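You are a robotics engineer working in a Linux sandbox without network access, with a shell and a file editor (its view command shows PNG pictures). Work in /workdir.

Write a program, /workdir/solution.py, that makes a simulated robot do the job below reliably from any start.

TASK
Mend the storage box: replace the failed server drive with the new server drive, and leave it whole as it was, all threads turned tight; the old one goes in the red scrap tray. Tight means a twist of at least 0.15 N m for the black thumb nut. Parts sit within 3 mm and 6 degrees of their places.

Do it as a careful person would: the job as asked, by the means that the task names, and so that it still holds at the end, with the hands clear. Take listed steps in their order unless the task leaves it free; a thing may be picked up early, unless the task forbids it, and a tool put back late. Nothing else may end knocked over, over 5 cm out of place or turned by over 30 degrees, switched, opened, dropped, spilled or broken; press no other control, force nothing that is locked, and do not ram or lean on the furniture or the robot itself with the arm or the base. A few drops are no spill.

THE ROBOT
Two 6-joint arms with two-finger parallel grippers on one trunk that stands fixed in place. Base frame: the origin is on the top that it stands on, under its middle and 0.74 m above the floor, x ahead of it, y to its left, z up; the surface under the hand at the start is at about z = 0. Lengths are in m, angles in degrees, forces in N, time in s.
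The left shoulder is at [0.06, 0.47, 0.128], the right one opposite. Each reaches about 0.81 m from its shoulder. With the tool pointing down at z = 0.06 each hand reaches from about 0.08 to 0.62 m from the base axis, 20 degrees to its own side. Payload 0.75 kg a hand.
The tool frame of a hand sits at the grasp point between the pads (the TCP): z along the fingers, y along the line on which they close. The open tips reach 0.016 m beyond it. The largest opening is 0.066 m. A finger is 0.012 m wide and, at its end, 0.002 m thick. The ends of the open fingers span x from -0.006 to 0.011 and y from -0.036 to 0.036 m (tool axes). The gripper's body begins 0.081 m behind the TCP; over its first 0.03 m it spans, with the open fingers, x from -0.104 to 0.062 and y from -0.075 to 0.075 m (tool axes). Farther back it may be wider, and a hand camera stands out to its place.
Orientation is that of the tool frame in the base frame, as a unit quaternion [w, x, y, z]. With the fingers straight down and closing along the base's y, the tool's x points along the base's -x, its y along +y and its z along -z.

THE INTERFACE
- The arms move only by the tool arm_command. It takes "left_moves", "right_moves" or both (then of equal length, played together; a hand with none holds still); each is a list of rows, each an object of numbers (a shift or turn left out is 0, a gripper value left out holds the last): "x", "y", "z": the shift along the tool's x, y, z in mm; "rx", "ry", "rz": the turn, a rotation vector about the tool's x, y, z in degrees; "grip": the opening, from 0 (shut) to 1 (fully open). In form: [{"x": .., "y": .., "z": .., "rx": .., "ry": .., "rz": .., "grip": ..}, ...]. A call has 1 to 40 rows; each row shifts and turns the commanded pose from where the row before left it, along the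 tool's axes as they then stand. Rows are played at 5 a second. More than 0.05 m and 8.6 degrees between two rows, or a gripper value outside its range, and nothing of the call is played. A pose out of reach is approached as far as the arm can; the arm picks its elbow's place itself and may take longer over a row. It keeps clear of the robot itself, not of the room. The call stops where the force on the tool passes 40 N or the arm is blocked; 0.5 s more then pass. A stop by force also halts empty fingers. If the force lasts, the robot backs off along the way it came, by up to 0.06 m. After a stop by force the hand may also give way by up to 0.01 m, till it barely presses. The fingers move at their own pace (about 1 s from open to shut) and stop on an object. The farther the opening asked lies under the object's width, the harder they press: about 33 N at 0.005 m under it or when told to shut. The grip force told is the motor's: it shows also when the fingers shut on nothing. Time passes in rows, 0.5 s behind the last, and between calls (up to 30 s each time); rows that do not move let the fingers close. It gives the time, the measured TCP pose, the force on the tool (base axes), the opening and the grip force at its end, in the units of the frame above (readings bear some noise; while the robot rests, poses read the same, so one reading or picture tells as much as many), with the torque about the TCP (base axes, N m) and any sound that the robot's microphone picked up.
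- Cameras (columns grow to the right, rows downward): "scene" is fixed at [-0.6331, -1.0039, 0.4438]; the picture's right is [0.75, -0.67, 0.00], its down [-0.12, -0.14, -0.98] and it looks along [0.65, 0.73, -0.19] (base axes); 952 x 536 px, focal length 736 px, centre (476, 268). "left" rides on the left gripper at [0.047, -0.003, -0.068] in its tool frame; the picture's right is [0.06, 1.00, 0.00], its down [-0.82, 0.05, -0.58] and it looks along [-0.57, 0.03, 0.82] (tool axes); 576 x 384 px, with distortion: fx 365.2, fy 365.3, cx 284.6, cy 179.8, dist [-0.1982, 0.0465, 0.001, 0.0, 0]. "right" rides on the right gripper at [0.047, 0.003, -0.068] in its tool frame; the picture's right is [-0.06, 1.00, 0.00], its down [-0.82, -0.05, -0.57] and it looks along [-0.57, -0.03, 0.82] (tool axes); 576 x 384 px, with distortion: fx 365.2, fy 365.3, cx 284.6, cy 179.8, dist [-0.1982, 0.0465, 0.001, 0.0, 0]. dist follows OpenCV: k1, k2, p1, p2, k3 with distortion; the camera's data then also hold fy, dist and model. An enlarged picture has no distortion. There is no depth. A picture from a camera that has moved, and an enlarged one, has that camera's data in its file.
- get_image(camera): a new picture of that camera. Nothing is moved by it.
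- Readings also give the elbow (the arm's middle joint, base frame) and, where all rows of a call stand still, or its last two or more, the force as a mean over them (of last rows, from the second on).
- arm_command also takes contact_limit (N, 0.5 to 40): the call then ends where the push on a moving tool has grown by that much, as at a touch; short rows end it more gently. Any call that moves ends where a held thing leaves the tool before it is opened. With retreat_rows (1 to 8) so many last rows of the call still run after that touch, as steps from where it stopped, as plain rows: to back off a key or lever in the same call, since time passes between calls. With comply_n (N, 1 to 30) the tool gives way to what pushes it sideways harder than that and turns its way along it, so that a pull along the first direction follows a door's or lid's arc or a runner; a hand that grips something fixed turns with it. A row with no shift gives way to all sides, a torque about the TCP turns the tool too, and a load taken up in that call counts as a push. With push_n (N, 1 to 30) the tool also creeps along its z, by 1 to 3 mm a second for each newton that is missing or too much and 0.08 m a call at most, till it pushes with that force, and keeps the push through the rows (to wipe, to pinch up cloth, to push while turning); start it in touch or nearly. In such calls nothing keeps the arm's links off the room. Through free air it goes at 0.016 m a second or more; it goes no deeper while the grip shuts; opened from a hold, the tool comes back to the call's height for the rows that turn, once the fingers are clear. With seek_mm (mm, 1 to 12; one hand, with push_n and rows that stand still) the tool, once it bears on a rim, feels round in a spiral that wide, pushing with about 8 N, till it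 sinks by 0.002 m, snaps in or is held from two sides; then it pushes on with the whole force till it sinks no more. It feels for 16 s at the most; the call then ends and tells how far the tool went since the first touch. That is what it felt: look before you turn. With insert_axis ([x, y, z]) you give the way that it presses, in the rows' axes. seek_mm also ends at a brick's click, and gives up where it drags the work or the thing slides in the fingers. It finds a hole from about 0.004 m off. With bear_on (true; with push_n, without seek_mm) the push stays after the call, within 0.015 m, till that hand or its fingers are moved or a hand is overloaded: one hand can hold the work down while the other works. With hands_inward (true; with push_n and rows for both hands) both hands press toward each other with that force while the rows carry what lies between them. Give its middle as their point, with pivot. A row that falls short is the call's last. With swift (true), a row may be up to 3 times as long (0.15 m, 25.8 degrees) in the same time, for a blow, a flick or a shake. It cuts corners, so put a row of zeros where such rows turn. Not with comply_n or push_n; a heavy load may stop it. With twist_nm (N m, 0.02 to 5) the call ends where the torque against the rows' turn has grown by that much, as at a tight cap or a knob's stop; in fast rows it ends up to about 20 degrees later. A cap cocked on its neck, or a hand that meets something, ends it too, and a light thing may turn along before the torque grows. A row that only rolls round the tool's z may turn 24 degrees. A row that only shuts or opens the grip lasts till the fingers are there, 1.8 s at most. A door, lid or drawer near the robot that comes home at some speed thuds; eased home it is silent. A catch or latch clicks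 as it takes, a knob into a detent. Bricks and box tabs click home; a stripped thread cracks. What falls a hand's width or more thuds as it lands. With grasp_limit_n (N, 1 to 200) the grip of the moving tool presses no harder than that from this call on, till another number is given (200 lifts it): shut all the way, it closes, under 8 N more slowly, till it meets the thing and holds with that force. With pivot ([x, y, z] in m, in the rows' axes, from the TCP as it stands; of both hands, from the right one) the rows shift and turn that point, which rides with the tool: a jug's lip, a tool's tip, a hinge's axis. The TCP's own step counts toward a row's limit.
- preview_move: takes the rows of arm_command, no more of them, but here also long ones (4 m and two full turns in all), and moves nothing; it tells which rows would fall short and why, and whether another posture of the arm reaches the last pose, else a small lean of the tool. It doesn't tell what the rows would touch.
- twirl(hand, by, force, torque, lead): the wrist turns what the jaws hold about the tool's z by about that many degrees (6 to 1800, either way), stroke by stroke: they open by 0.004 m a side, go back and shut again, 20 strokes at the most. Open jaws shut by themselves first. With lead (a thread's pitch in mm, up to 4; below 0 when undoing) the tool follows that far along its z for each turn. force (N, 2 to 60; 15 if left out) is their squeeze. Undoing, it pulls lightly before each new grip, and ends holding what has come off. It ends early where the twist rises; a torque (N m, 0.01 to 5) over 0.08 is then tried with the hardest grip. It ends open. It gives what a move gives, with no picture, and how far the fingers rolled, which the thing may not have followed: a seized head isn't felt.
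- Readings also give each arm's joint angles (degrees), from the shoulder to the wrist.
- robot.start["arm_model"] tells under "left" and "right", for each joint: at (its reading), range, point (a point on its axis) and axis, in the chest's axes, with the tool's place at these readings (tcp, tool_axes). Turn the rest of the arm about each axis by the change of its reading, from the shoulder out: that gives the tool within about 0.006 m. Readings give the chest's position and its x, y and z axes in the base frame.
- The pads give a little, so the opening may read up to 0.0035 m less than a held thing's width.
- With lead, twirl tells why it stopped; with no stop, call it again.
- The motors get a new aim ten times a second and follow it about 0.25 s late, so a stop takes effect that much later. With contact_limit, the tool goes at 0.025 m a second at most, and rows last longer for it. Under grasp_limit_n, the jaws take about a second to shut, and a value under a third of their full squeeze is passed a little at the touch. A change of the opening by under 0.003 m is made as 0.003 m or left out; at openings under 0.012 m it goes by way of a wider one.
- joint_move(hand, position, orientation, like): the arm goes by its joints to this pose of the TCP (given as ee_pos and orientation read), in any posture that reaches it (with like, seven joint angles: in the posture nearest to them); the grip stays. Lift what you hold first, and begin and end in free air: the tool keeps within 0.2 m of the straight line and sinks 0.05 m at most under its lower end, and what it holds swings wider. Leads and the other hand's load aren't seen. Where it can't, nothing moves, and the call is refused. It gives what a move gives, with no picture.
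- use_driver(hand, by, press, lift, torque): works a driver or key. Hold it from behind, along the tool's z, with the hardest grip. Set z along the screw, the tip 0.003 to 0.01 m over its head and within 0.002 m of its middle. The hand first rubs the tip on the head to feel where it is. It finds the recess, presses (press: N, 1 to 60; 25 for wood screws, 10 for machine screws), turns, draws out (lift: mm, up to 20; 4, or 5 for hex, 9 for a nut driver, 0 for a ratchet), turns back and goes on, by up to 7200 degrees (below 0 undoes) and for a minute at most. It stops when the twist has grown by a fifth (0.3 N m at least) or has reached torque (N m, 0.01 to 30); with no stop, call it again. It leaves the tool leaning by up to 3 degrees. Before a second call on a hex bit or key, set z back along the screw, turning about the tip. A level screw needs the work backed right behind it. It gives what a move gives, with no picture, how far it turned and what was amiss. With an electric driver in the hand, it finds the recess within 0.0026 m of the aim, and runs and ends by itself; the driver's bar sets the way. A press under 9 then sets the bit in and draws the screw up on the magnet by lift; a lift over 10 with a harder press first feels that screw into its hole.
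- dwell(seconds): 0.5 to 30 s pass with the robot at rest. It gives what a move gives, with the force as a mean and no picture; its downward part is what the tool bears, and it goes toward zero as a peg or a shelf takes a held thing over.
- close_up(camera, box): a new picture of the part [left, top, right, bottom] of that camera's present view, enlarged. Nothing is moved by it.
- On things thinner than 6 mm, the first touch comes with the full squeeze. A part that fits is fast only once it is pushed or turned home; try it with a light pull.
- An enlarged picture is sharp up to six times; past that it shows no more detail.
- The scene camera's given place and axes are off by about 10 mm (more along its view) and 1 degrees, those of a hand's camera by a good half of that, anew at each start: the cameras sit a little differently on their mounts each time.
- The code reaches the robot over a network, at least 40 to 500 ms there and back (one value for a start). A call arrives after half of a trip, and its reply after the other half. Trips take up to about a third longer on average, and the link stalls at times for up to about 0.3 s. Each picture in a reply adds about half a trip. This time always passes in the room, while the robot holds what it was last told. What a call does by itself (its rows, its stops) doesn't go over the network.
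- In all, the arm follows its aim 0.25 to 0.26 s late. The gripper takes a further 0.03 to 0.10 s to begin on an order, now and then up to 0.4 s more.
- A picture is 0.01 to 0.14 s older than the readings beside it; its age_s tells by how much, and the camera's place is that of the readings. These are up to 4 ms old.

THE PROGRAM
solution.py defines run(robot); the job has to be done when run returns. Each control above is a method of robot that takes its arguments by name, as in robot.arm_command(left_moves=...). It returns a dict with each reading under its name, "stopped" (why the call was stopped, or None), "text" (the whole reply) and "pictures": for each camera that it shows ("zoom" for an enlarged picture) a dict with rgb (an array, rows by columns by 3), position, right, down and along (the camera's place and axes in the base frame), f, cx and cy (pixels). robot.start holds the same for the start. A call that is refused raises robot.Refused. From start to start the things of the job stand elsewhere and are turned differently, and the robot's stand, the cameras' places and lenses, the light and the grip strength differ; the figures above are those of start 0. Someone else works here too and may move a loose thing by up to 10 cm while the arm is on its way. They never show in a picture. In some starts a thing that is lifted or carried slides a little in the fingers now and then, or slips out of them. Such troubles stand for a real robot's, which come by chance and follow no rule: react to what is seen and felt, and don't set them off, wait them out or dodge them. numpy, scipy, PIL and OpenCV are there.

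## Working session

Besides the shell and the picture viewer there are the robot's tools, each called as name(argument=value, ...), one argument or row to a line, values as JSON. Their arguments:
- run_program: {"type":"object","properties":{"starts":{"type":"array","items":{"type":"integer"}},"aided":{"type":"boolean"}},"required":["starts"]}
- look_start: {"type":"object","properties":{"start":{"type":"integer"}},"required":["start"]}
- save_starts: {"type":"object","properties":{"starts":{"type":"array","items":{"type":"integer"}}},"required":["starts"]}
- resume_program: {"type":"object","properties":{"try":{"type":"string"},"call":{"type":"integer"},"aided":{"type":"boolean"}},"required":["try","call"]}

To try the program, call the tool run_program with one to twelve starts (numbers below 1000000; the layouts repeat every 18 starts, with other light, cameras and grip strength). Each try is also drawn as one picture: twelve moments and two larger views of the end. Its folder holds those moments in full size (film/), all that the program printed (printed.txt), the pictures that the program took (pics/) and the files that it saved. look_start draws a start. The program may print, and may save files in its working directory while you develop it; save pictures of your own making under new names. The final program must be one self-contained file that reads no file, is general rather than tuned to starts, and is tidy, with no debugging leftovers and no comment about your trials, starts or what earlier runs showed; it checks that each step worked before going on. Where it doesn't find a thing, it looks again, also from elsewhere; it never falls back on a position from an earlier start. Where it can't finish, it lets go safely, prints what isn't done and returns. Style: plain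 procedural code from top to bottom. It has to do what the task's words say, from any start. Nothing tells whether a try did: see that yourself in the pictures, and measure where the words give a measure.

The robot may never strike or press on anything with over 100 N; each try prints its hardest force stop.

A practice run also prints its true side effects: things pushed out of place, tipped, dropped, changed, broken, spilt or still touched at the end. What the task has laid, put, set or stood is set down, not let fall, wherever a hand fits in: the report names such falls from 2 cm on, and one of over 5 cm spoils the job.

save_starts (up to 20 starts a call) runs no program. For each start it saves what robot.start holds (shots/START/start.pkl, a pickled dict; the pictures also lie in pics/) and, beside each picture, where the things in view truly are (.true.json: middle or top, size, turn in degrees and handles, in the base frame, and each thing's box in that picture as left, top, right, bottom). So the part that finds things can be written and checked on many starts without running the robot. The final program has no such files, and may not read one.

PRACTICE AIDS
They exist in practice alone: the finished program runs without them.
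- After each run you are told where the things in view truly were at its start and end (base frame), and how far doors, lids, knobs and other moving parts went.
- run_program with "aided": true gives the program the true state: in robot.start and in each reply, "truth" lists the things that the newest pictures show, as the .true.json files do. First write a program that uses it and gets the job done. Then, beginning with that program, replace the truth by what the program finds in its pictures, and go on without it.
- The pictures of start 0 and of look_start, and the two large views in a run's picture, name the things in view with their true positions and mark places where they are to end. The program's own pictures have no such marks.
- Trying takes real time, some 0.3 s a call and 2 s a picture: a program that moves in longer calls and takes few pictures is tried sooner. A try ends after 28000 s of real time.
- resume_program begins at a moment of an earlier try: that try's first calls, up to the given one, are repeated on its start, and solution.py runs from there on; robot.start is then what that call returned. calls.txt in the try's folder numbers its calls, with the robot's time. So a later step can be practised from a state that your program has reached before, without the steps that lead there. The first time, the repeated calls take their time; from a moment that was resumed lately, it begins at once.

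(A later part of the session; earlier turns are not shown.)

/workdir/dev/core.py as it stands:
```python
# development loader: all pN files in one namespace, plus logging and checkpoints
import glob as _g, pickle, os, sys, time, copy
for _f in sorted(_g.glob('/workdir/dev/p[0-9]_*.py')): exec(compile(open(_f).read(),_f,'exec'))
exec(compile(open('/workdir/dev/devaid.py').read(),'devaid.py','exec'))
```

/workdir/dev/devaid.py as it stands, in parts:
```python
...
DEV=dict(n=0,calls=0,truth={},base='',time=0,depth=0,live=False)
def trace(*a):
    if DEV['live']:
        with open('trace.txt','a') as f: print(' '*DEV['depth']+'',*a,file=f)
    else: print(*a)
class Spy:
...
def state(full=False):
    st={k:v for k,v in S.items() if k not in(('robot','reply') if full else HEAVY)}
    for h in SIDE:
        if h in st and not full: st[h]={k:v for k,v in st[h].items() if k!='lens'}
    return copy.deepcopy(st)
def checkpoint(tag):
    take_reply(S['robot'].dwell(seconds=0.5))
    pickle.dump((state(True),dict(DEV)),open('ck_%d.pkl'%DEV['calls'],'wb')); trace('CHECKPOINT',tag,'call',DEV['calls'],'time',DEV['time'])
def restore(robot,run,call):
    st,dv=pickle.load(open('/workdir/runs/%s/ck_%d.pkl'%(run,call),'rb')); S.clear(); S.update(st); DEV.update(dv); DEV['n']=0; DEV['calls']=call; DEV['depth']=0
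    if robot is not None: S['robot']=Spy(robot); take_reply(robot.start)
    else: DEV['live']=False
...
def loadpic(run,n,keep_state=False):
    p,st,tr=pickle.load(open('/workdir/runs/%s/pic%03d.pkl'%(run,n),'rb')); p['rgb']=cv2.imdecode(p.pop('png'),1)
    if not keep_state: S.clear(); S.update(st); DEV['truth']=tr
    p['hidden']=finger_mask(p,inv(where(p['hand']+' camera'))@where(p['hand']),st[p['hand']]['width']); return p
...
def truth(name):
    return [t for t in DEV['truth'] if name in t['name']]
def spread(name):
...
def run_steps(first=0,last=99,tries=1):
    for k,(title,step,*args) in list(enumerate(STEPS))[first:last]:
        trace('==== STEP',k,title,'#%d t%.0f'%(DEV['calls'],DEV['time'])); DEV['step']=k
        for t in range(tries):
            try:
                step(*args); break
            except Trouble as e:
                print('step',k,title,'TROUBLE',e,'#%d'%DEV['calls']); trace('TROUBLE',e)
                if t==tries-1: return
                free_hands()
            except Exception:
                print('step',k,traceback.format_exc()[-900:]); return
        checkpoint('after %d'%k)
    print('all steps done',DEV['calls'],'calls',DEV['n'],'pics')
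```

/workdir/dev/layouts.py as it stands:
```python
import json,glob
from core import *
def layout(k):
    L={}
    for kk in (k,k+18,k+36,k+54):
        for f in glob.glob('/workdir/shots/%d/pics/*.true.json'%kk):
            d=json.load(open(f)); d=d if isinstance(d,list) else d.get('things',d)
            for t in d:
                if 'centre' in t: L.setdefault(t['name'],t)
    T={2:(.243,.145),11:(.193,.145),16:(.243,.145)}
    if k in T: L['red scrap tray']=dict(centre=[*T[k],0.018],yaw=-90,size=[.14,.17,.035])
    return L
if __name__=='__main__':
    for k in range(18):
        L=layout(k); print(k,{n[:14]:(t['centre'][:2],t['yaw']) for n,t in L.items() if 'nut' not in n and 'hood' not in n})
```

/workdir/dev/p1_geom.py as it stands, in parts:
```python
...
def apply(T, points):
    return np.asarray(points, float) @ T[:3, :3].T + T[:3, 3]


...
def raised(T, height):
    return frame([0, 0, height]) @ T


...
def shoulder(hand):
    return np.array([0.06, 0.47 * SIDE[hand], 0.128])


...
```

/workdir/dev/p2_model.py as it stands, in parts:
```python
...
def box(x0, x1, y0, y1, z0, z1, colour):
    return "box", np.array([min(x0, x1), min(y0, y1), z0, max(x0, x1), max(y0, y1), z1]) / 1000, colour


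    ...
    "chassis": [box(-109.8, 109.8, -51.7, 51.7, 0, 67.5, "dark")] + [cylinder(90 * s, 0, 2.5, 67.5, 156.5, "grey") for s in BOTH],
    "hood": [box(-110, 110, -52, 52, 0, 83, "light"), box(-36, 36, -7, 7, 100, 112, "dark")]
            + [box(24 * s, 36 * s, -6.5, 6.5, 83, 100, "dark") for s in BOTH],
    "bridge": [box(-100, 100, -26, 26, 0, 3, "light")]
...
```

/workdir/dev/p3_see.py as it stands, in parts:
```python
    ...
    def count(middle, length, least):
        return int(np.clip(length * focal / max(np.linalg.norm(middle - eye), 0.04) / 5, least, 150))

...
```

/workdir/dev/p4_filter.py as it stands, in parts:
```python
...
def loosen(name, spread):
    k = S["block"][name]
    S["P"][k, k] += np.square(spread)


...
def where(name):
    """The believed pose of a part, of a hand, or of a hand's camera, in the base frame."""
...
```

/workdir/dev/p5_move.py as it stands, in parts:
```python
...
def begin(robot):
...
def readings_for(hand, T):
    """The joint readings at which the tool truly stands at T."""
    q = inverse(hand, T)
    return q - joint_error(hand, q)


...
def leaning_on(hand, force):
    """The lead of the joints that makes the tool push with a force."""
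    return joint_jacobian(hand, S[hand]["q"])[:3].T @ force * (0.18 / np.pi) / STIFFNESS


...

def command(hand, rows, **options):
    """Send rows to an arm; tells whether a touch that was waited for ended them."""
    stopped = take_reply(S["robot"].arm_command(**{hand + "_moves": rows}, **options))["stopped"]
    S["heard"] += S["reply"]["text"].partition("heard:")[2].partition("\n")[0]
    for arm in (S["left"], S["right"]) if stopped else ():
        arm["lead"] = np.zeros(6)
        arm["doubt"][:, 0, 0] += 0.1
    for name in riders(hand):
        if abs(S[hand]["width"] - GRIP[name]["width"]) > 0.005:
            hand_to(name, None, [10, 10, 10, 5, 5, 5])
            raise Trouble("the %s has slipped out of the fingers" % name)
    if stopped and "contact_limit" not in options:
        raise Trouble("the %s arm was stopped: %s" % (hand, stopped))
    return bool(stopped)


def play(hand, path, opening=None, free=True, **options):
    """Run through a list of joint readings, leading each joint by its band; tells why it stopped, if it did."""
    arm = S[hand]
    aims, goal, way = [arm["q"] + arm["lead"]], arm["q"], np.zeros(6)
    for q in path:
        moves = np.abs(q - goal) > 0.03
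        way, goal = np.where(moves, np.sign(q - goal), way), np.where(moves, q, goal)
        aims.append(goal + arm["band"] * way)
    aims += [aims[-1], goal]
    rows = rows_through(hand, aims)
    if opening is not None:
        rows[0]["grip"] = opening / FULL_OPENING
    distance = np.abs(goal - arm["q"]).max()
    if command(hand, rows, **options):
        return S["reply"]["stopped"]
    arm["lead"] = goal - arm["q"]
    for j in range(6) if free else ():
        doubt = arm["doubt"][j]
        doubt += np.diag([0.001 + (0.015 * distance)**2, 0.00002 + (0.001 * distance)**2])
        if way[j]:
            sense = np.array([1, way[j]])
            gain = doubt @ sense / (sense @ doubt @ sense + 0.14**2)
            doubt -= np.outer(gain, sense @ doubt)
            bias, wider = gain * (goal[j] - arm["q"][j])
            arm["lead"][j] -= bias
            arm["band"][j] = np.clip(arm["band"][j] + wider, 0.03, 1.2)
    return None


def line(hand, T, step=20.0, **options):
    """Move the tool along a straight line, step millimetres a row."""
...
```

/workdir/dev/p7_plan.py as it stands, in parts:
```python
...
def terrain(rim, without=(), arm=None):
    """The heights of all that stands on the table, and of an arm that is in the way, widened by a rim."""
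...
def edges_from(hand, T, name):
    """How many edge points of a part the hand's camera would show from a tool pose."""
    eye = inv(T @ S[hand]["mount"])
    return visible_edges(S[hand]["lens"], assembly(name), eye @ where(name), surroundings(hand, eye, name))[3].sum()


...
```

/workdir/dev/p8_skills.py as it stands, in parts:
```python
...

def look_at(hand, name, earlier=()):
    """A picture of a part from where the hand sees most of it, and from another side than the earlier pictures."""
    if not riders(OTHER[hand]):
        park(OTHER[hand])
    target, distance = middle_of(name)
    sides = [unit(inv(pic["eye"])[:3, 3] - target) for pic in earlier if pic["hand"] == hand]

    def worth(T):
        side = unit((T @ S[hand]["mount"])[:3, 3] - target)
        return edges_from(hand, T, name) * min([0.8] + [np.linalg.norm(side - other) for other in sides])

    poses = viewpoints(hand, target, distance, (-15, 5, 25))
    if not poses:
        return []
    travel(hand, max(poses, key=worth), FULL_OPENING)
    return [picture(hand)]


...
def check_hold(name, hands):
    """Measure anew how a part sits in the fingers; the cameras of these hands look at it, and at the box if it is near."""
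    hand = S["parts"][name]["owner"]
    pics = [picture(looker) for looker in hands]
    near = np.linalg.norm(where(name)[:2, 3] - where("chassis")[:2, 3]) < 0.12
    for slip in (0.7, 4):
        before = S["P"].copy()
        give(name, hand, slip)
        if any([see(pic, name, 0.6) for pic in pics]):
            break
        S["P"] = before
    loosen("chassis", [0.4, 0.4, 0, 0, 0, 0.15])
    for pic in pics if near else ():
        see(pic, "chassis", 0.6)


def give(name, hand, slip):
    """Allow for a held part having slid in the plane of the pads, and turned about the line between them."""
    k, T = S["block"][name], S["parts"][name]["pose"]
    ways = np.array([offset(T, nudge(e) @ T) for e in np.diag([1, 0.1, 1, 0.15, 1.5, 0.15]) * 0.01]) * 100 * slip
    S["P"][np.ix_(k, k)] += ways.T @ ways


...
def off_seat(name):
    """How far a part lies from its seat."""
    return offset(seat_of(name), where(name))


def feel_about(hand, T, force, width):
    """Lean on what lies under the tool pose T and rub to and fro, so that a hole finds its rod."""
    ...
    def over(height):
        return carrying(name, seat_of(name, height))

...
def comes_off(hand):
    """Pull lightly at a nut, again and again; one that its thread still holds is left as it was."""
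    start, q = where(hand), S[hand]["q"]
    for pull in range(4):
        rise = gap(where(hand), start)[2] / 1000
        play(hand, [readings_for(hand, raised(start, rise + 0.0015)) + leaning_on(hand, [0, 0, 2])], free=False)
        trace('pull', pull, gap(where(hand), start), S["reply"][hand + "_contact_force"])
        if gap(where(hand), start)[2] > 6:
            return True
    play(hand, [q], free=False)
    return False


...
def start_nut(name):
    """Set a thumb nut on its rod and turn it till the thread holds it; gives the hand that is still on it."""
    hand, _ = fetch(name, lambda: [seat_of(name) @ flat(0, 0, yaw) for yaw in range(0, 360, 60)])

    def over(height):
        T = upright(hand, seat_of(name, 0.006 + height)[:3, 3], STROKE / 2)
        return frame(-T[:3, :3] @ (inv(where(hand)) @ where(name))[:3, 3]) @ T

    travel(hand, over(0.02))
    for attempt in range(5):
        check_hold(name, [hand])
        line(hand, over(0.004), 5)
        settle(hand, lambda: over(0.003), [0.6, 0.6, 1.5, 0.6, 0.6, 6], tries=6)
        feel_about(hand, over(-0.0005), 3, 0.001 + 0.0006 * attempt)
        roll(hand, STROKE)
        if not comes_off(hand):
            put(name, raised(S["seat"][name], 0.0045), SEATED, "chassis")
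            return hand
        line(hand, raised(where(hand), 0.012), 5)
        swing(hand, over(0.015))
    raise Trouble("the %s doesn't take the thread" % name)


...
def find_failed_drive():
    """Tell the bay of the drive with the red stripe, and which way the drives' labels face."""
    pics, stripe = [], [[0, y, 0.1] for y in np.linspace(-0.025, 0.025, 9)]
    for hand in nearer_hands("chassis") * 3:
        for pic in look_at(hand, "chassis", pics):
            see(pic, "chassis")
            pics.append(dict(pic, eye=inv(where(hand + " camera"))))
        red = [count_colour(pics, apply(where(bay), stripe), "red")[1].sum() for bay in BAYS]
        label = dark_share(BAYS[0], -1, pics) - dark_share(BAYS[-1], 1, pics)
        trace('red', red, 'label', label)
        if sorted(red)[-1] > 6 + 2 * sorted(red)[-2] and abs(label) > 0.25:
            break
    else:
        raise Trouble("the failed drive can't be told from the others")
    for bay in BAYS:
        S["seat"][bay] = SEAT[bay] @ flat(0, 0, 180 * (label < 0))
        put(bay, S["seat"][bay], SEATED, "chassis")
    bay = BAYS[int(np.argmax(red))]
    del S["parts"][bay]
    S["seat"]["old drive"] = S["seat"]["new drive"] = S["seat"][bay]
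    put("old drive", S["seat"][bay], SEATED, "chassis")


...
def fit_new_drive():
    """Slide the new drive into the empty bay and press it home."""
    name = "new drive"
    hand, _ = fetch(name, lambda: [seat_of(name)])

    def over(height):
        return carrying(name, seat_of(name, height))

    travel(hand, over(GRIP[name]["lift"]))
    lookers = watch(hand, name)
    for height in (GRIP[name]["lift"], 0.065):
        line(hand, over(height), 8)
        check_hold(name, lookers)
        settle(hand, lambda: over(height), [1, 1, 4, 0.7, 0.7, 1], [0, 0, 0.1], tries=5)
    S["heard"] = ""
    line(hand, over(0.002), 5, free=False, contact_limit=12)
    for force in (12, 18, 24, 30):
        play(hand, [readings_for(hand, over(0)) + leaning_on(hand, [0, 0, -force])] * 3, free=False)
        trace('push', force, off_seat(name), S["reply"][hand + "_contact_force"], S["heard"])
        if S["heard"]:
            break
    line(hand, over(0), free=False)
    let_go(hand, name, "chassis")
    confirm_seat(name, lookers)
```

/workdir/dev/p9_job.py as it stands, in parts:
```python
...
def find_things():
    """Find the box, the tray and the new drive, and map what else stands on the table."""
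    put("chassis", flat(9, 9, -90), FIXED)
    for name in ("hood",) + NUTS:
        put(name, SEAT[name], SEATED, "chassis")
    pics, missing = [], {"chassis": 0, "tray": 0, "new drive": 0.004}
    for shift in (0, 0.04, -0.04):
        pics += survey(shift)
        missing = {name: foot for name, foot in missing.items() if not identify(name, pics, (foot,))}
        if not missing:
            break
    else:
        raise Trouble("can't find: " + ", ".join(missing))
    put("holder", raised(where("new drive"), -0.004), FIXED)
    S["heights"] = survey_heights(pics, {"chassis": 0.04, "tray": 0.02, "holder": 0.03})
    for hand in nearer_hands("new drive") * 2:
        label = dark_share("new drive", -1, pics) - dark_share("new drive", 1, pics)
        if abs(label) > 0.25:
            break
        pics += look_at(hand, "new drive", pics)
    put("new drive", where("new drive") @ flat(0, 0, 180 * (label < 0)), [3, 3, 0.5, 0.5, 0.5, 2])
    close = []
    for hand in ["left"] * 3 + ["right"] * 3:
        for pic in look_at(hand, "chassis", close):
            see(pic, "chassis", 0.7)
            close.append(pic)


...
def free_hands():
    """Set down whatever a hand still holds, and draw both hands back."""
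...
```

View /workdir/pics/a.png

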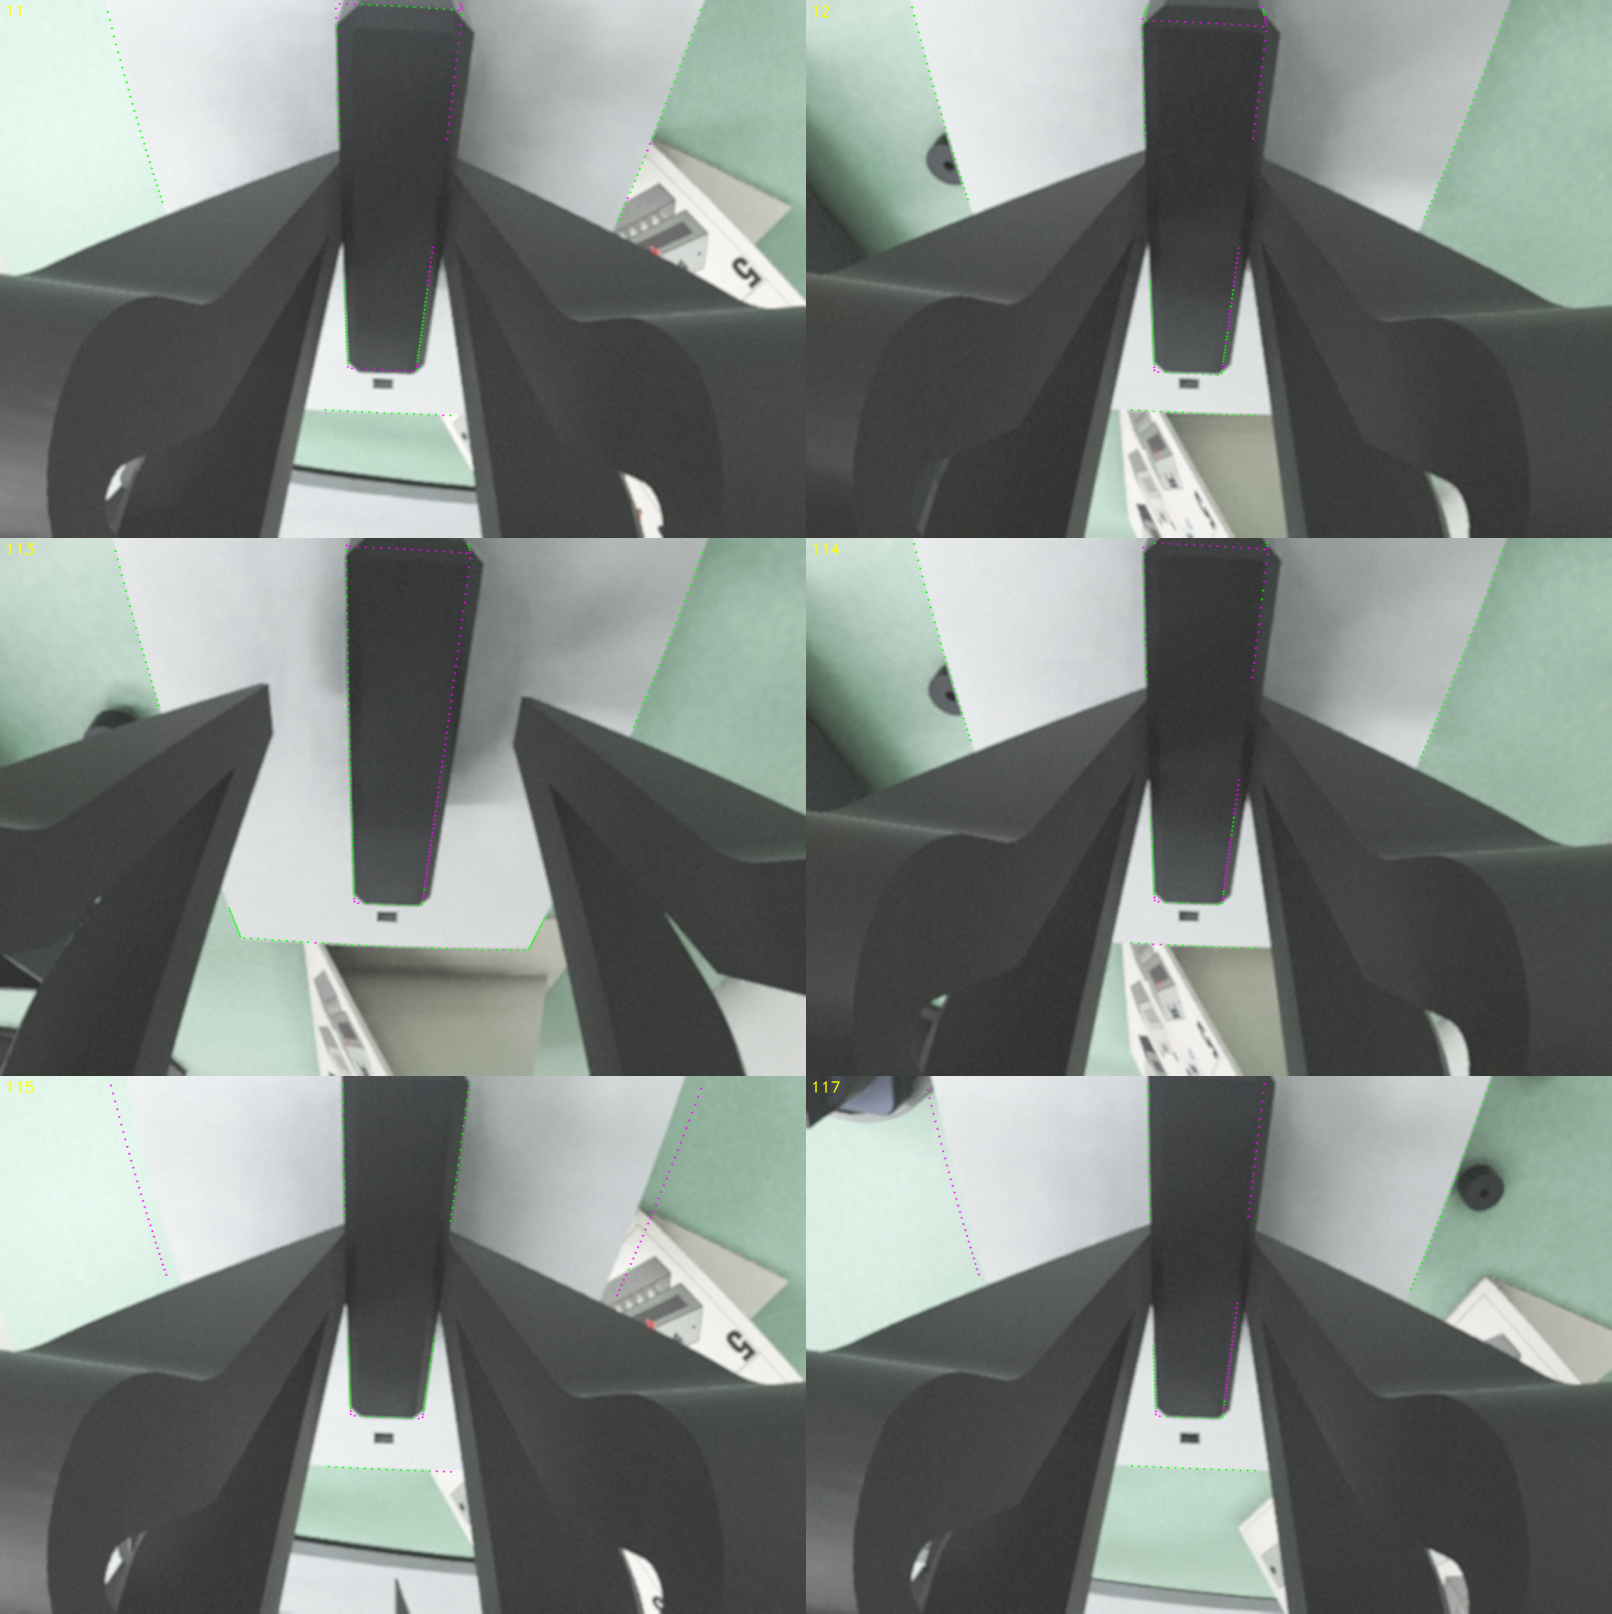

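```bash
cd /workdir && cat dev/refine.py; cat > dev/t_dims.py <<'E'
import sys; sys.path.insert(0,'/workdir/dev')
from core import *
import core
core.trace=lambda *a:None
def hood(L,W,z0,z1,pw=6.5):
    return [box(-110,110,-52,52,0,83,'light'),box(-L,L,-W,W,z0,z1,'dark')]+[box(24*s,L*s,-pw,pw,83,z0,'dark') for s in BOTH]
P=[(n,loadpic('030_start0',n),state()) for n in (8,9,10,11,12,13,110,111,112,113,114,116,121,122)]
for args in [(36,7,100,112),(36,8,101,111),(36,8,101,110.5),(36,7.8,101,111),(35.5,8,101,111),(36,8,101,111,7.5),(36,8,101,111,8),(36,8,102,111,8),(36,7.7,101,111.3,7.7)]:
    MODEL['hood']=hood(*args); out=[]
    for n,p,st in P:
        S.clear(); S.update(copy.deepcopy(st)); loosen('hood',[1,1,1,.5,.5,.5]); see(p,'hood',0); out.append(DEV['last']['score'])
    print(args,np.round(np.array(out)*100).astype(int),'%.3f'%np.mean(out))
E
python3 dev/t_dims.py
```

```text
# refine model dimensions on logged pictures: per-picture pose with filter prior, shared dimensions
from core import *
from viz import mosaic
def refine(make,par,items,anchor,others_fn=None,rounds=4,fixed=(),prior_sd=2.0,show=None,sc=1.5,g=0.6,cols=2,loose=1.0,pose_fn=None):
    """make(par)->solids in the frame of part `anchor`; items: [(run,n)]"""
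    par=dict(par); keys=[k for k in par if k not in fixed]; p0=dict(par); data=[]
    for run,n in items:
        pic=loadpic(run,n); eye=inv(where(pic['hand']+' camera'))
        T=eye@(pose_fn() if pose_fn else where(anchor))
        others=others_fn() if others_fn else []
        data.append(dict(pic=pic,T=T,T0=T,others=others))
    doubt=np.diag(np.array([1.5,1.5,1.5,.5,.5,.5])**2)*loose**2
    for r in range(rounds):
        H=np.eye(len(keys))/prior_sd**2; b=np.array([(p0[k]-par[k]) for k in keys])/prior_sd**2
        solids=make(par)
        for d in data:
            pic=d['pic']; at=lambda T:visible_edges(pic,solids,T,[(m,T@P) for m,P in d['others']])
            c=at(d['T'])[0].mean(0)
            f=match(pic,at,d['T0'],c,doubt); d['T']=T=f['pose']; pic['fits']=[f]; d['f']=f
            pts,ways,sense,weight=at(T); eye=inv(T)[:3,3]
            allp=outline(solids,eye,pic['f'])[0]; idx=np.array([np.abs(allp-p).sum(1).argmin() for p in pts])
            u,nrm=pixels(pic,T,pts,ways); J=edge_jacobian(pic,T,pts,nrm,c)[1]
            D=[]
            for k in keys:
                q=dict(par); q[k]+=1e-4; a=outline(make(q),eye,pic['f'])[0]
                D.append(((project(pic,apply(T,a[idx]))-u)*nrm).sum(1)*1e4 if len(a)==len(allp) else 0*weight)
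            D=np.array(D).T
            width=[3,2,1.2,0.8,0.8,0.8,0.8,0.8][r]
            places,worth=edge_candidates(pic,u,nrm,sense,int(3*width+1))
            chance=worth*np.exp(-.5*(places/width)**2); share=chance/(chance.sum(1,keepdims=True)+.15)*weight[:,None]/(6*width**2)
            w=share.sum(1); m=(share*places).sum(1); A=np.c_[J,D]; HH=(A.T*w)@A; bb=A.T@m
            pr=np.linalg.inv(doubt); HH[:6,:6]+=pr; bb[:6]-=pr@offset(d['T0'],T,c)
            K=HH[6:,:6]@np.linalg.inv(HH[:6,:6]); H+=HH[6:,6:]-K@HH[:6,6:]; b+=bb[6:]-K@bb[:6]
        st=np.linalg.solve(H,b); sd=np.sqrt(np.diag(np.linalg.inv(H)))
        for k,s in zip(keys,st): par[k]+=s
    print(' '.join('%s=%.2f(%.2f)'%(k,par[k],s) for k,s in zip(keys,sd)))
    for d,(run,n) in zip(data,items): print(run,n,'score %.2f n %d'%(d['f']['score'],d['f']['count']),offset(d['T0'],d['T'],c))
    if show is not None: mosaic([overlay(data[i]['pic'],sc,g) for i in show],cols)
    return par
(36, 7, 100, 112) [81 77 79 79 78 80 94 80 77 74 76 89 81 90] 0.811
(36, 8, 101, 111) [98 98 95 90 91 98 96 98 98 93 91 88 98 91] 0.944
(36, 8, 101, 110.5) [98 98 91 84 87 98 95 98 98 90 90 88 98 92] 0.932
(36, 7.8, 101, 111) [98 98 92 85 91 98 95 98 98 94 91 88 98 91] 0.939
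(35.5, 8, 101, 111) [98 98 92 83 87 98 93 98 98 90 91 87 98 91] 0.929
(36, 8, 101, 111, 7.5) [98 98 95 90 91 98 95 98 98 93 91 91 98 95] 0.948
(36, 8, 101, 111, 8) [98 98 95 91 91 98 94 98 98 93 91 90 98 92] 0.945
(36, 8, 102, 111, 8) [98 98 95 91 91 98 94 98 98 93 91 90 98 91] 0.945
(36, 7.7, 101, 111.3, 7.7) [98 98 89 86 87 98 93 98 98 94 90 92 98 94] 0.937
```

```bash
cd /workdir && python3 - <<'E'
def sub(p,a,b):
    s=open(p).read(); assert s.count(a)==1,(p,a,s.count(a)); open(p,'w').write(s.replace(a,b))
sub('dev/p2_model.py','box(-36, 36, -7, 7, 100, 112, "dark")]','box(-36, 36, -8, 8, 101, 111, "dark")]')
sub('dev/p2_model.py','box(24 * s, 36 * s, -6.5, 6.5, 83, 100, "dark")','box(24 * s, 36 * s, -7.5, 7.5, 83, 101, "dark")')
sub('dev/p5_move.py','''def command(hand, rows, **options):
    """Send rows to an arm; tells whether a touch that was waited for ended them."""''','''def command(hand, rows, free=True, **options):
    """Send rows to an arm; tells whether they were stopped, which is a trouble if the way was meant to be free."""''')
sub('dev/p5_move.py','if stopped and "contact_limit" not in options:','if stopped and free:')
sub('dev/p5_move.py','''    if command(hand, rows, **options):
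        return S["reply"]["stopped"]''','''    if command(hand, rows, free, **options):
        return S["reply"]["stopped"]''')
sub('dev/p8_skills.py','''    for slip in (0.7, 4):
        before = S["P"].copy()
        give(name, hand, slip)
        if any([see(pic, name, 0.6) for pic in pics]):
            break
        S["P"] = before
''','''    before = best = (-1, S["x"], S["P"])
    for slip, trust in ((0.7, 1), (4, 0.96)):
        S["x"], S["P"] = before[1].copy(), before[2].copy()
        give(name, hand, slip)
        matched = trust * sum(found["count"] for found in [see(pic, name, 0.6) for pic in pics] if found)
        if matched > best[0]:
            best = (matched, S["x"], S["P"])
    S["x"], S["P"] = best[1:]
''')
sub('dev/p8_skills.py','''    for pull in range(4):
        rise = gap(where(hand), start)[2] / 1000
        play(hand, [readings_for(hand, raised(start, rise + 0.0015)) + leaning_on(hand, [0, 0, 2])], free=False)
        trace('pull', pull, gap(where(hand), start), S["reply"][hand + "_contact_force"])
        if gap(where(hand), start)[2] > 6:
''','''    for force in (2, 2, 3, 3, 3):
        rise = gap(where(hand), start)[2] / 1000
        play(hand, [readings_for(hand, raised(start, rise + 0.0015)) + leaning_on(hand, [0, 0, force])], free=False)
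        trace('pull', force, gap(where(hand), start)[:3], S["reply"][hand + "_contact_force"])
        if gap(where(hand), start)[2] > 3.5:
''')
sub('dev/p8_skills.py','''        feel_about(hand, over(-0.0005), 3, 0.001 + 0.0006 * attempt)
''','''        line(hand, over(0), free=False)
        play(hand, [readings_for(hand, over(-0.0005)) + leaning_on(hand, [0, 0, -3])], free=False)
        trace('nut down', off_seat(name), S["reply"][hand + "_contact_force"])
        if attempt:
            feel_about(hand, over(-0.0005), 3, 0.001 + 0.0005 * attempt)
''')
sub('dev/p8_skills.py','''def look_at(hand, name, earlier=()):
    """A picture of a part from where the hand sees most of it, and from another side than the earlier pictures."""''','''def look_at(hand, name, earlier=(), faces=0):
    """A picture of a part from where the hand sees most of it, and from another side than the earlier pictures.

    With faces, views along the part's x are preferred: they show the drives' labels.
    """''')
sub('dev/p8_skills.py','''        return edges_from(hand, T, name) * min([0.8] + [np.linalg.norm(side - other) for other in sides])
''','''        new = min([0.8] + [np.linalg.norm(side - other) for other in sides])
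        return edges_from(hand, T, name) * new * (1 + faces * (side @ where(name)[:3, 0])**2)
''')
sub('dev/p8_skills.py','for pic in look_at(hand, "chassis", pics):','for pic in look_at(hand, "chassis", pics, 20 * bool(pics)):')
sub('dev/p9_job.py','pics += look_at(hand, "new drive", pics)','pics += look_at(hand, "new drive", pics, 20)')
sub('dev/devaid.py','''                print('step',k,title,'TROUBLE',e,'#%d'%DEV['calls']); trace('TROUBLE',e)
                if t==tries-1: return
                free_hands()
''','''                print('step',k,'TROUBLE',str(e)[:110],'#%d'%DEV['calls']); trace('TROUBLE',e); compare('trouble')
                if t==tries-1: return
                try: free_hands()
                except Trouble as e: print('free_hands TROUBLE',str(e)[:110]); return
''')
sub('dev/devaid.py','''        checkpoint('after %d'%k)''','''        if title: checkpoint('after %d'%k); compare('step')''')
s=open('dev/devaid.py').read()
s+='''
TRUE={'chassis':('chassis',.0785),'hood':('hood',.056),'bridge':('bridge',.009),'bar':('clamp bar',.007),'tray':('tray',.0175),'old drive':('failed',.05),'new drive':('new server',.05),'left nut':('thumb',.0075),'right nut':('thumb',.0075)}
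def compare(tag):
    r=S['robot'].get_image(camera='scene'); cv2.imwrite('scene%04d_%s.jpg'%(DEV['calls'],tag),r['pictures']['scene']['rgb'][:,:,::-1]); out=[]
    for n,(key,z) in TRUE.items():
        if n in S['parts'] and truth(key):
            c=apply(where(n),[0,0,z]); t=min(truth(key),key=lambda t:np.linalg.norm(t['centre']-c)); d=(c-t['centre'])*1000
            out.append('%s%s%s'%(n,np.round(d).astype(int),' TILT%d'%t['tilt'] if t['tilt']>3 else '')+(' at %s'%t['centre'] if np.abs(d).max()>14 else ''))
    trace('TRUTH',tag,' '.join(out))
'''
open('dev/devaid.py','w').write(s)
E
cat > solution.py <<'E'
import sys; sys.path.insert(0,'/workdir/dev')
from core import *
def run(robot):
    begin(Spy(robot)); run_steps(tries=3)
E
python3 -c "import sys; sys.path.insert(0,'dev'); import core"; df -h /workdir | tail -1; nproc; free -g | head -2
```

```text
/dev/vda        252G  2.4G   79G   3% /
2
               total        used        free      shared  buff/cache   available
Mem:               3           0           3           0           0           3
```

run_program(
  starts=[0,1,3,4,5,7],
  aided=true,
)

```text
start 0: the program crashed; ended at 227 s after 86 calls; force stops 0; side effects: none; picture: runs/032_start0/film.png
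truly, at the start (base frame, m): storage box chassis middle [0.154, 0.017, 0.079], turned -76.0 degrees; storage box hood middle [0.154, 0.017, 0.125], turned -76.0 degrees; new server drive middle [0.158, -0.245, 0.054], turned -90.0 degrees; black thumb nut middle [0.132, 0.105, 0.158], turned -76.0 degrees; black thumb nut middle [0.176, -0.07, 0.158], turned -76.0 degrees; red scrap tray middle [0.193, 0.245, 0.018], turned -90.0 degrees; leaflet middle [0.457, -0.28, 0.133], turned -93.0 degrees
truly, at the end (base frame, m): storage box chassis middle [0.154, 0.017, 0.079], turned -76.0 degrees; storage box hood middle [0.154, 0.017, 0.125], turned -76.0 degrees; new server drive middle [0.158, -0.245, 0.054], turned -90.0 degrees; black thumb nut middle [0.132, 0.105, 0.158], turned -76.0 degrees; black thumb nut middle [0.176, -0.07, 0.158], turned -76.0 degrees; scrap tray top [0.193, 0.245, 0.004], turned -90.0 degrees; red scrap tray middle [0.193, 0.245, 0.018], turned -90.0 degrees
Traceback (most recent call last):
  File "solution.py", line 4, in run
    begin(Spy(robot)); run_steps(tries=3)
                       ~~~~~~~~~^^^^^^^^^
  File "devaid.py", line 109, in run_steps
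  File "devaid.py", line 117, in compare
  File "devaid.py", line 117, in <lambda>
KeyError: 'centre'

start 1: the program ran to its end; ended at 580 s after 275 calls; force stops 0; side effects: wj nas hood is still touched; picture: runs/032_start1/film.png
truly, at the start (base frame, m): storage box chassis middle [0.199, -0.046, 0.079], turned -81.0 degrees; storage box hood middle [0.199, -0.046, 0.125], turned -81.0 degrees; new server drive middle [0.158, -0.245, 0.054], turned -90.0 degrees; black thumb nut middle [0.185, 0.043, 0.158], turned -81.0 degrees; black thumb nut middle [0.212, -0.135, 0.158], turned -81.0 degrees; red scrap tray middle [0.193, 0.245, 0.018], turned -90.0 degrees; leaflet middle [0.51, -0.297, 0.133], turned -104.0 degrees
truly, at the end (base frame, m): storage box chassis middle [0.199, -0.046, 0.079], turned -81.0 degrees; orange clamp bar middle [0.199, -0.046, 0.123], turned -81.0 degrees; fan bridge middle [0.199, -0.046, 0.139], turned -81.0 degrees; storage box hood middle [0.197, -0.045, 0.224], turned -81.0 degrees; server drive middle [0.19, 0.007, 0.066], turned -81.0 degrees; server drive middle [0.196, -0.028, 0.066], turned -81.0 degrees; new server drive middle [0.158, -0.245, 0.054], turned -90.0 degrees; server drive middle [0.207, -0.1, 0.066], turned -81.0 degrees; black thumb nut middle [0.351, 0.008, 0.008], turned 66.0 degrees; failed server drive middle [0.201, -0.064, 0.066], turned -81.0 degrees; red scrap tray middle [0.193, 0.245, 0.018], turned -90.0 degrees; leaflet middle [0.51, -0.297, 0.133], turned -104.0 degrees
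step 4 TROUBLE the right arm has no free way #273
free_hands TROUBLE the right arm has no free way

start 3: the program crashed; ended at 202 s after 86 calls; force stops 0; side effects: none; picture: runs/032_start3/film.png
truly, at the start (base frame, m): storage box chassis middle [0.113, 0.199, 0.079], turned -82.0 degrees; storage box hood middle [0.113, 0.199, 0.125], turned -82.0 degrees; new server drive middle [0.258, -0.045, 0.054], turned -90.0 degrees; black thumb nut middle [0.1, 0.288, 0.158], turned -82.0 degrees; black thumb nut middle [0.125, 0.11, 0.158], turned -82.0 degrees; scrap tray top [0.33, 0.337, 0.004], turned -89.0 degrees; red scrap tray middle [0.33, 0.337, 0.018], turned -89.0 degrees; leaflet middle [0.461, -0.166, 0.133], turned -75.0 degrees
truly, at the end (base frame, m): storage box chassis middle [0.113, 0.199, 0.079], turned -82.0 degrees; storage box hood middle [0.113, 0.199, 0.125], turned -82.0 degrees; new server drive middle [0.258, -0.045, 0.054], turned -90.0 degrees; black thumb nut middle [0.1, 0.288, 0.158], turned -82.0 degrees; black thumb nut middle [0.125, 0.11, 0.158], turned -82.0 degrees; scrap tray top [0.33, 0.337, 0.004], turned -89.0 degrees; red scrap tray middle [0.33, 0.337, 0.018], turned -89.0 degrees; leaflet middle [0.461, -0.166, 0.133], turned -75.0 degrees
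Traceback (most recent call last):
  File "solution.py", line 4, in run
    begin(Spy(robot)); run_steps(tries=3)
                       ~~~~~~~~~^^^^^^^^^
  File "devaid.py", line 109, in run_steps
  File "devaid.py", line 117, in compare
  File "devaid.py", line 117, in <lambda>
KeyError: 'centre'

start 4: the program crashed; ended at 203 s after 86 calls; force stops 0; side effects: none; picture: runs/032_start4/film.png
truly, at the start (base frame, m): storage box chassis middle [0.222, -0.031, 0.079], turned -152.0 degrees; storage box hood middle [0.222, -0.031, 0.125], turned -152.0 degrees; new server drive middle [0.158, -0.245, 0.054], turned -90.0 degrees; black thumb nut middle [0.301, 0.01, 0.158], turned -152.0 degrees; black thumb nut middle [0.142, -0.073, 0.158], turned -152.0 degrees; scrap tray top [0.193, 0.245, 0.004], turned -90.0 degrees; red scrap tray middle [0.193, 0.245, 0.018], turned -90.0 degrees; leaflet middle [0.562, -0.26, 0.133], turned -77.0 degrees
truly, at the end (base frame, m): storage box chassis middle [0.222, -0.031, 0.079], turned -152.0 degrees; storage box hood middle [0.222, -0.031, 0.125], turned -152.0 degrees; new server drive middle [0.158, -0.245, 0.054], turned -90.0 degrees; black thumb nut middle [0.301, 0.01, 0.158], turned -152.0 degrees; black thumb nut middle [0.142, -0.073, 0.158], turned -152.0 degrees; scrap tray top [0.193, 0.245, 0.004], turned -90.0 degrees; red scrap tray middle [0.193, 0.245, 0.018], turned -90.0 degrees
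Traceback (most recent call last):
  File "solution.py", line 4, in run
    begin(Spy(robot)); run_steps(tries=3)
                       ~~~~~~~~~^^^^^^^^^
  File "devaid.py", line 109, in run_steps
  File "devaid.py", line 117, in compare
  File "devaid.py", line 117, in <lambda>
KeyError: 'centre'

start 5: the program crashed; ended at 239 s after 86 calls; force stops 0; side effects: none; picture: runs/032_start5/film.png
truly, at the start (base frame, m): storage box chassis middle [0.161, -0.027, 0.079], turned -82.0 degrees; storage box hood middle [0.161, -0.027, 0.125], turned -82.0 degrees; new server drive middle [0.258, -0.195, 0.054], turned -90.0 degrees; black thumb nut middle [0.148, 0.062, 0.158], turned -82.0 degrees; black thumb nut middle [0.174, -0.116, 0.158], turned -82.0 degrees; scrap tray top [0.36, 0.135, 0.004], turned -180.0 degrees; red scrap tray middle [0.36, 0.135, 0.018], turned -180.0 degrees; leaflet middle [0.494, -0.255, 0.133], turned -76.0 degrees
truly, at the end (base frame, m): storage box chassis middle [0.161, -0.027, 0.079], turned -82.0 degrees; storage box hood middle [0.161, -0.027, 0.125], turned -82.0 degrees; new server drive middle [0.258, -0.195, 0.054], turned -90.0 degrees; black thumb nut middle [0.148, 0.062, 0.158], turned -82.0 degrees; black thumb nut middle [0.174, -0.116, 0.158], turned -82.0 degrees; scrap tray top [0.36, 0.135, 0.004], turned -180.0 degrees; red scrap tray middle [0.36, 0.135, 0.018], turned -180.0 degrees
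Traceback (most recent call last):
  File "solution.py", line 4, in run
    begin(Spy(robot)); run_steps(tries=3)
                       ~~~~~~~~~^^^^^^^^^
  File "devaid.py", line 109, in run_steps
  File "devaid.py", line 117, in compare
  File "devaid.py", line 117, in <lambda>
KeyError: 'centre'

start 7: the program crashed; ended at 206 s after 86 calls; force stops 0; side effects: none; picture: runs/032_start7/film.png
truly, at the start (base frame, m): storage box chassis middle [0.182, 0.002, 0.079], turned -46.0 degrees; storage box hood middle [0.182, 0.002, 0.125], turned -46.0 degrees; new server drive middle [0.258, -0.145, 0.054], turned -90.0 degrees; black thumb nut middle [0.119, 0.067, 0.158], turned -46.0 degrees; black thumb nut middle [0.244, -0.062, 0.158], turned -46.0 degrees; scrap tray top [0.334, 0.23, 0.004], turned -98.0 degrees; red scrap tray middle [0.334, 0.23, 0.018], turned -98.0 degrees; leaflet middle [0.519, -0.181, 0.133], turned -71.0 degrees
truly, at the end (base frame, m): storage box chassis middle [0.182, 0.002, 0.079], turned -46.0 degrees; storage box hood middle [0.182, 0.002, 0.125], turned -46.0 degrees; new server drive middle [0.258, -0.145, 0.054], turned -90.0 degrees; black thumb nut middle [0.119, 0.067, 0.158], turned -46.0 degrees; black thumb nut middle [0.244, -0.062, 0.158], turned -46.0 degrees; scrap tray top [0.334, 0.23, 0.004], turned -98.0 degrees; red scrap tray middle [0.334, 0.23, 0.018], turned -98.0 degrees
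Traceback (most recent call last):
  File "solution.py", line 4, in run
    begin(Spy(robot)); run_steps(tries=3)
                       ~~~~~~~~~^^^^^^^^^
  File "devaid.py", line 109, in run_steps
  File "devaid.py", line 117, in compare
  File "devaid.py", line 117, in <lambda>
KeyError: 'centre'
```

```bash
cd /workdir && python3 - <<'E'
def sub(p,a,b):
    s=open(p).read(); assert s.count(a)==1,(p,a,s.count(a)); open(p,'w').write(s.replace(a,b))
sub('dev/devaid.py',"if name in t['name']]","if name in t['name'] and 'centre' in t]")
sub('dev/devaid.py',"trace('TROUBLE',e); compare('trouble')","trace('TROUBLE',e); compare('trouble'); pickle.dump((state(True),dict(DEV)),open('ck_%d.pkl'%DEV['calls'],'wb'))")
E
tail -12 runs/032_start1/trace.txt | cut -c1-200; grep TRUTH runs/032_start1/trace.txt; ls runs/032_start1 | grep "ck_\|pkl" | tail -4; ls runs/032_start1/ck*; grep -h "pull" runs/032_start1/trace.txt
```

```text
   = line right (197 -46 194 y99 t0) -> None [-0.8 -0.7 -2.6] F[ 0.9  1.8 -1.9] w15.5 #271
   = line right (197 -46 279 y99 t0) -> None [-0.8  1.1 -1.1] F[1.  4.5 0.3] w15.5 #272
    pic 51 r hood 0.97 n143 [ 0.4 -0.  -0.2  0.1  0.3 -0. ] 
    pic 51 r hood 0.97 n144 [ 0.4 -0.  -0.2  0.1  0.3 -0. ] 
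   = check_hold hood . -> None off seat [-1.7 -1.5 98.9 -0.3  0.4 -0.2] #273
 = free_spot right hood -> (310 -570 0 y-30 t0)  #273
 > set_down right hood (310 -570 0 y-30 t0) #273
 TROUBLE the right arm has no free way
 TRUTH trouble chassis[-2  1  0] hood[-1  1  0] tray[-6  0 -1] new drive[-1  2  0] left nut[-2  3  0] right nut[ 20 -79   0] at [0.351, 0.008, 0.008]
 > free_hands #274
  = free_spot right hood -> (310 -570 0 y-30 t0)  #275
  > set_down right hood (310 -570 0 y-30 t0) #275
 TRUTH step 
 TRUTH step chassis[-3  2  0] hood[-3  2  0] tray[-6  0 -1] new drive[-1  2  0] left nut[-3  1  1] right nut[-1  2  1]
 TRUTH step chassis[-3  2  0] hood[-2  1  0] tray[-6  0 -1] new drive[-1  2  0] left nut[-2  3  0] right nut[-2  2  1]
 TRUTH step chassis[-4  1  0] hood[-4  1  0] tray[-6  0 -1] new drive[-1  2  0] left nut[-2  3  0] right nut[-2  3  0]
 TRUTH trouble chassis[-2  1  0] hood[-1  1  0] tray[-6  0 -1] new drive[-1  2  0] left nut[-2  3  0] right nut[ 20 -79   0] at [0.351, 0.008, 0.008]
pic048.pkl
pic049.pkl
pic050.pkl
pic051.pkl
runs/032_start1/ck_13.pkl
runs/032_start1/ck_162.pkl
runs/032_start1/ck_253.pkl
runs/032_start1/ck_85.pkl
  pull 2 [-0.  0. -0.] [0.8, -0.9, -1.4]
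  pull 2 [-0.  0. -0.] [1.0, -0.7, -2.6]
  pull 3 [-0. -0.  0.] [1.2, 0.1, -5.9]
  pull 3 [-0. -0.  0.] [1.2, -2.4, -0.1]
  pull 3 [-0.  -0.   0.1] [0.4, -1.2, -4.6]
  pull 2 [ 0.  0. -0.] [-0.1, 2.3, -1.0]
  pull 2 [ 0.  0. -0.] [-0.1, 2.7, 0.3]
  pull 3 [ 0.  0. -0.] [0.6, 0.9, -1.9]
  pull 3 [ 0.  0. -0.] [1.2, -2.0, -0.1]
  pull 3 [-0.  0. -0.] [1.3, -0.9, -0.1]
  pull 2 [-0.5 -0.1  0.1] [-0.1, -0.3, -1.1]
  pull 2 [-0.4 -0.3  1.3] [0.2, 1.9, -1.8]
  pull 3 [-0.3 -1.9  5.6] [1.0, -2.4, 1.1]
  pull 2 [-0.   0.1  0. ] [-0.4, -0.7, -5.7]
  pull 2 [-0.  0.  0.] [0.5, 2.4, -1.7]
  pull 3 [-0.1 -0.   0. ] [1.9, 3.9, -2.3]
  pull 3 [-0.1 -0.   0. ] [1.3, 5.2, 0.8]
  pull 3 [-0.1 -0.   0. ] [0.5, 2.4, -2.7]
  pull 2 [ 0.1 -0.   0. ] [1.4, 2.0, -3.1]
  pull 2 [ 0. -0.  0.] [0.0, 1.1, -1.8]
  pull 3 [-0.  0. -0.] [0.8, 0.9, -5.7]
  pull 3 [ 0. -0.  0.] [1.3, 2.5, -3.6]
  pull 3 [ 0.1 -0.   0. ] [-0.9, 1.5, -6.2]
  pull 2 [-0.2 -0.9  1.1] [-1.3, 0.0, -1.1]
  pull 2 [ 0.5 -1.1  2. ] [-0.3, 0.8, 0.1]
  pull 3 [0.7 0.9 5.1] [1.5, 2.9, 0.7]
```

```bash
cd /workdir && cat > dev/t_map.py <<'E'
# usage: t_map.py run:call ...
import sys; sys.path.insert(0,'/workdir/dev')
from core import *
def mapimg(extra=None):
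    m=terrain(0); im=cv2.applyColorMap(np.clip(m/0.28*255,0,255).astype(np.uint8),cv2.COLORMAP_JET); im[m==0]=(230,230,230)
    im=cv2.resize(im,None,fx=2,fy=2,interpolation=0)
    px=lambda p:tuple(int(a) for a in np.round((np.asarray(p)[:2]-AREA[0])/CELL*2))
    for h in SIDE:
        for r in (0.26,0.56): cv2.circle(im,px(shoulder(h)),int(r/CELL*2),(0,0,0),1)
    if extra: extra(im,px)
    return im[::-1].copy()
if __name__=='__main__':
    ims=[]
    for a in sys.argv[1:]:
        run,call=a.split(':'); restore(None,run,int(call)); ims.append(mapimg()); cv2.putText(ims[-1],a,(100,20),0,0.5,(0,0,0))
    cv2.imwrite('/workdir/pics/a.png',np.hstack(ims))
E
python3 dev/t_map.py 032_start1:253 030_start0:360; python3 dev/layouts.py
```

```text
0 {'storage box ch': ([0.154, 0.017], -76.0), 'new server dri': ([0.158, -0.245], -90.0), 'red scrap tray': ([0.193, 0.245], -90.0), 'leaflet': ([0.457, -0.28], -93.0)}
1 {'storage box ch': ([0.199, -0.046], -81.0), 'new server dri': ([0.158, -0.245], -90.0), 'red scrap tray': ([0.193, 0.245], -90.0), 'leaflet': ([0.51, -0.297], -104.0)}
2 {'storage box ch': ([0.211, -0.114], -58.0), 'new server dri': ([0.208, -0.345], -90.0), 'leaflet': ([0.574, -0.297], -111.0), 'red scrap tray': ([0.243, 0.145], -90)}
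3 {'storage box ch': ([0.113, 0.199], -82.0), 'new server dri': ([0.258, -0.045], -90.0), 'red scrap tray': ([0.33, 0.337], -89.0), 'leaflet': ([0.461, -0.166], -75.0)}
4 {'storage box ch': ([0.222, -0.031], -152.0), 'new server dri': ([0.158, -0.245], -90.0), 'red scrap tray': ([0.193, 0.245], -90.0), 'leaflet': ([0.562, -0.26], -77.0)}
5 {'storage box ch': ([0.161, -0.027], -82.0), 'new server dri': ([0.258, -0.195], -90.0), 'red scrap tray': ([0.36, 0.135], -180.0), 'leaflet': ([0.494, -0.255], -76.0)}
6 {'storage box ch': ([0.146, -0.011], -74.0), 'new server dri': ([0.108, -0.245], -90.0), 'red scrap tray': ([0.143, 0.245], -90.0), 'leaflet': ([0.396, -0.327], -98.0)}
7 {'storage box ch': ([0.182, 0.002], -46.0), 'new server dri': ([0.258, -0.145], -90.0), 'red scrap tray': ([0.334, 0.23], -98.0), 'leaflet': ([0.519, -0.181], -71.0)}
8 {'storage box ch': ([0.248, -0.067], -63.0), 'new server dri': ([0.258, -0.245], -90.0), 'red scrap tray': ([0.293, 0.245], -90.0), 'leaflet': ([0.612, -0.269], -81.0)}
9 {'storage box ch': ([0.216, -0.059], -107.0), 'new server dri': ([0.158, -0.295], -90.0), 'leaflet': ([0.606, -0.254], -89.0), 'red scrap tray': ([0.193, 0.195], -90.0)}
10 {'storage box ch': ([0.186, -0.027], -88.0), 'new server dri': ([0.108, -0.295], -90.0), 'red scrap tray': ([0.143, 0.195], -90.0), 'leaflet': ([0.316, -0.486], -84.0)}
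11 {'storage box ch': ([0.153, -0.178], -48.0), 'new server dri': ([0.158, -0.345], -90.0), 'leaflet': ([0.544, -0.352], -104.0), 'red scrap tray': ([0.193, 0.145], -90)}
12 {'storage box ch': ([0.183, -0.048], -67.0), 'new server dri': ([0.258, -0.245], -90.0), 'red scrap tray': ([0.293, 0.245], -90.0), 'leaflet': ([0.509, -0.315], -98.0)}
13 {'storage box ch': ([0.279, -0.038], -116.0), 'new server dri': ([0.208, -0.195], -90.0), 'red scrap tray': ([0.265, 0.187], 82.0), 'leaflet': ([0.589, -0.172], -86.0)}
14 {'storage box ch': ([0.278, -0.048], -98.0), 'new server dri': ([0.158, -0.195], -90.0), 'red scrap tray': ([0.237, 0.192], 2.0), 'leaflet': ([0.548, -0.227], -106.0)}
15 {'storage box ch': ([0.224, -0.052], -116.0), 'new server dri': ([0.258, -0.245], -90.0), 'red scrap tray': ([0.293, 0.245], -90.0), 'leaflet': ([0.538, -0.4], -104.0)}
16 {'storage box ch': ([0.276, -0.109], -123.0), 'new server dri': ([0.208, -0.345], -90.0), 'leaflet': ([0.589, -0.359], -84.0), 'red scrap tray': ([0.243, 0.145], -90)}
17 {'storage box ch': ([0.193, -0.048], -111.0), 'new server dri': ([0.108, -0.245], -90.0), 'leaflet': ([0.453, -0.325], -99.0), 'red scrap tray': ([0.143, 0.245], -90.0)}
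```

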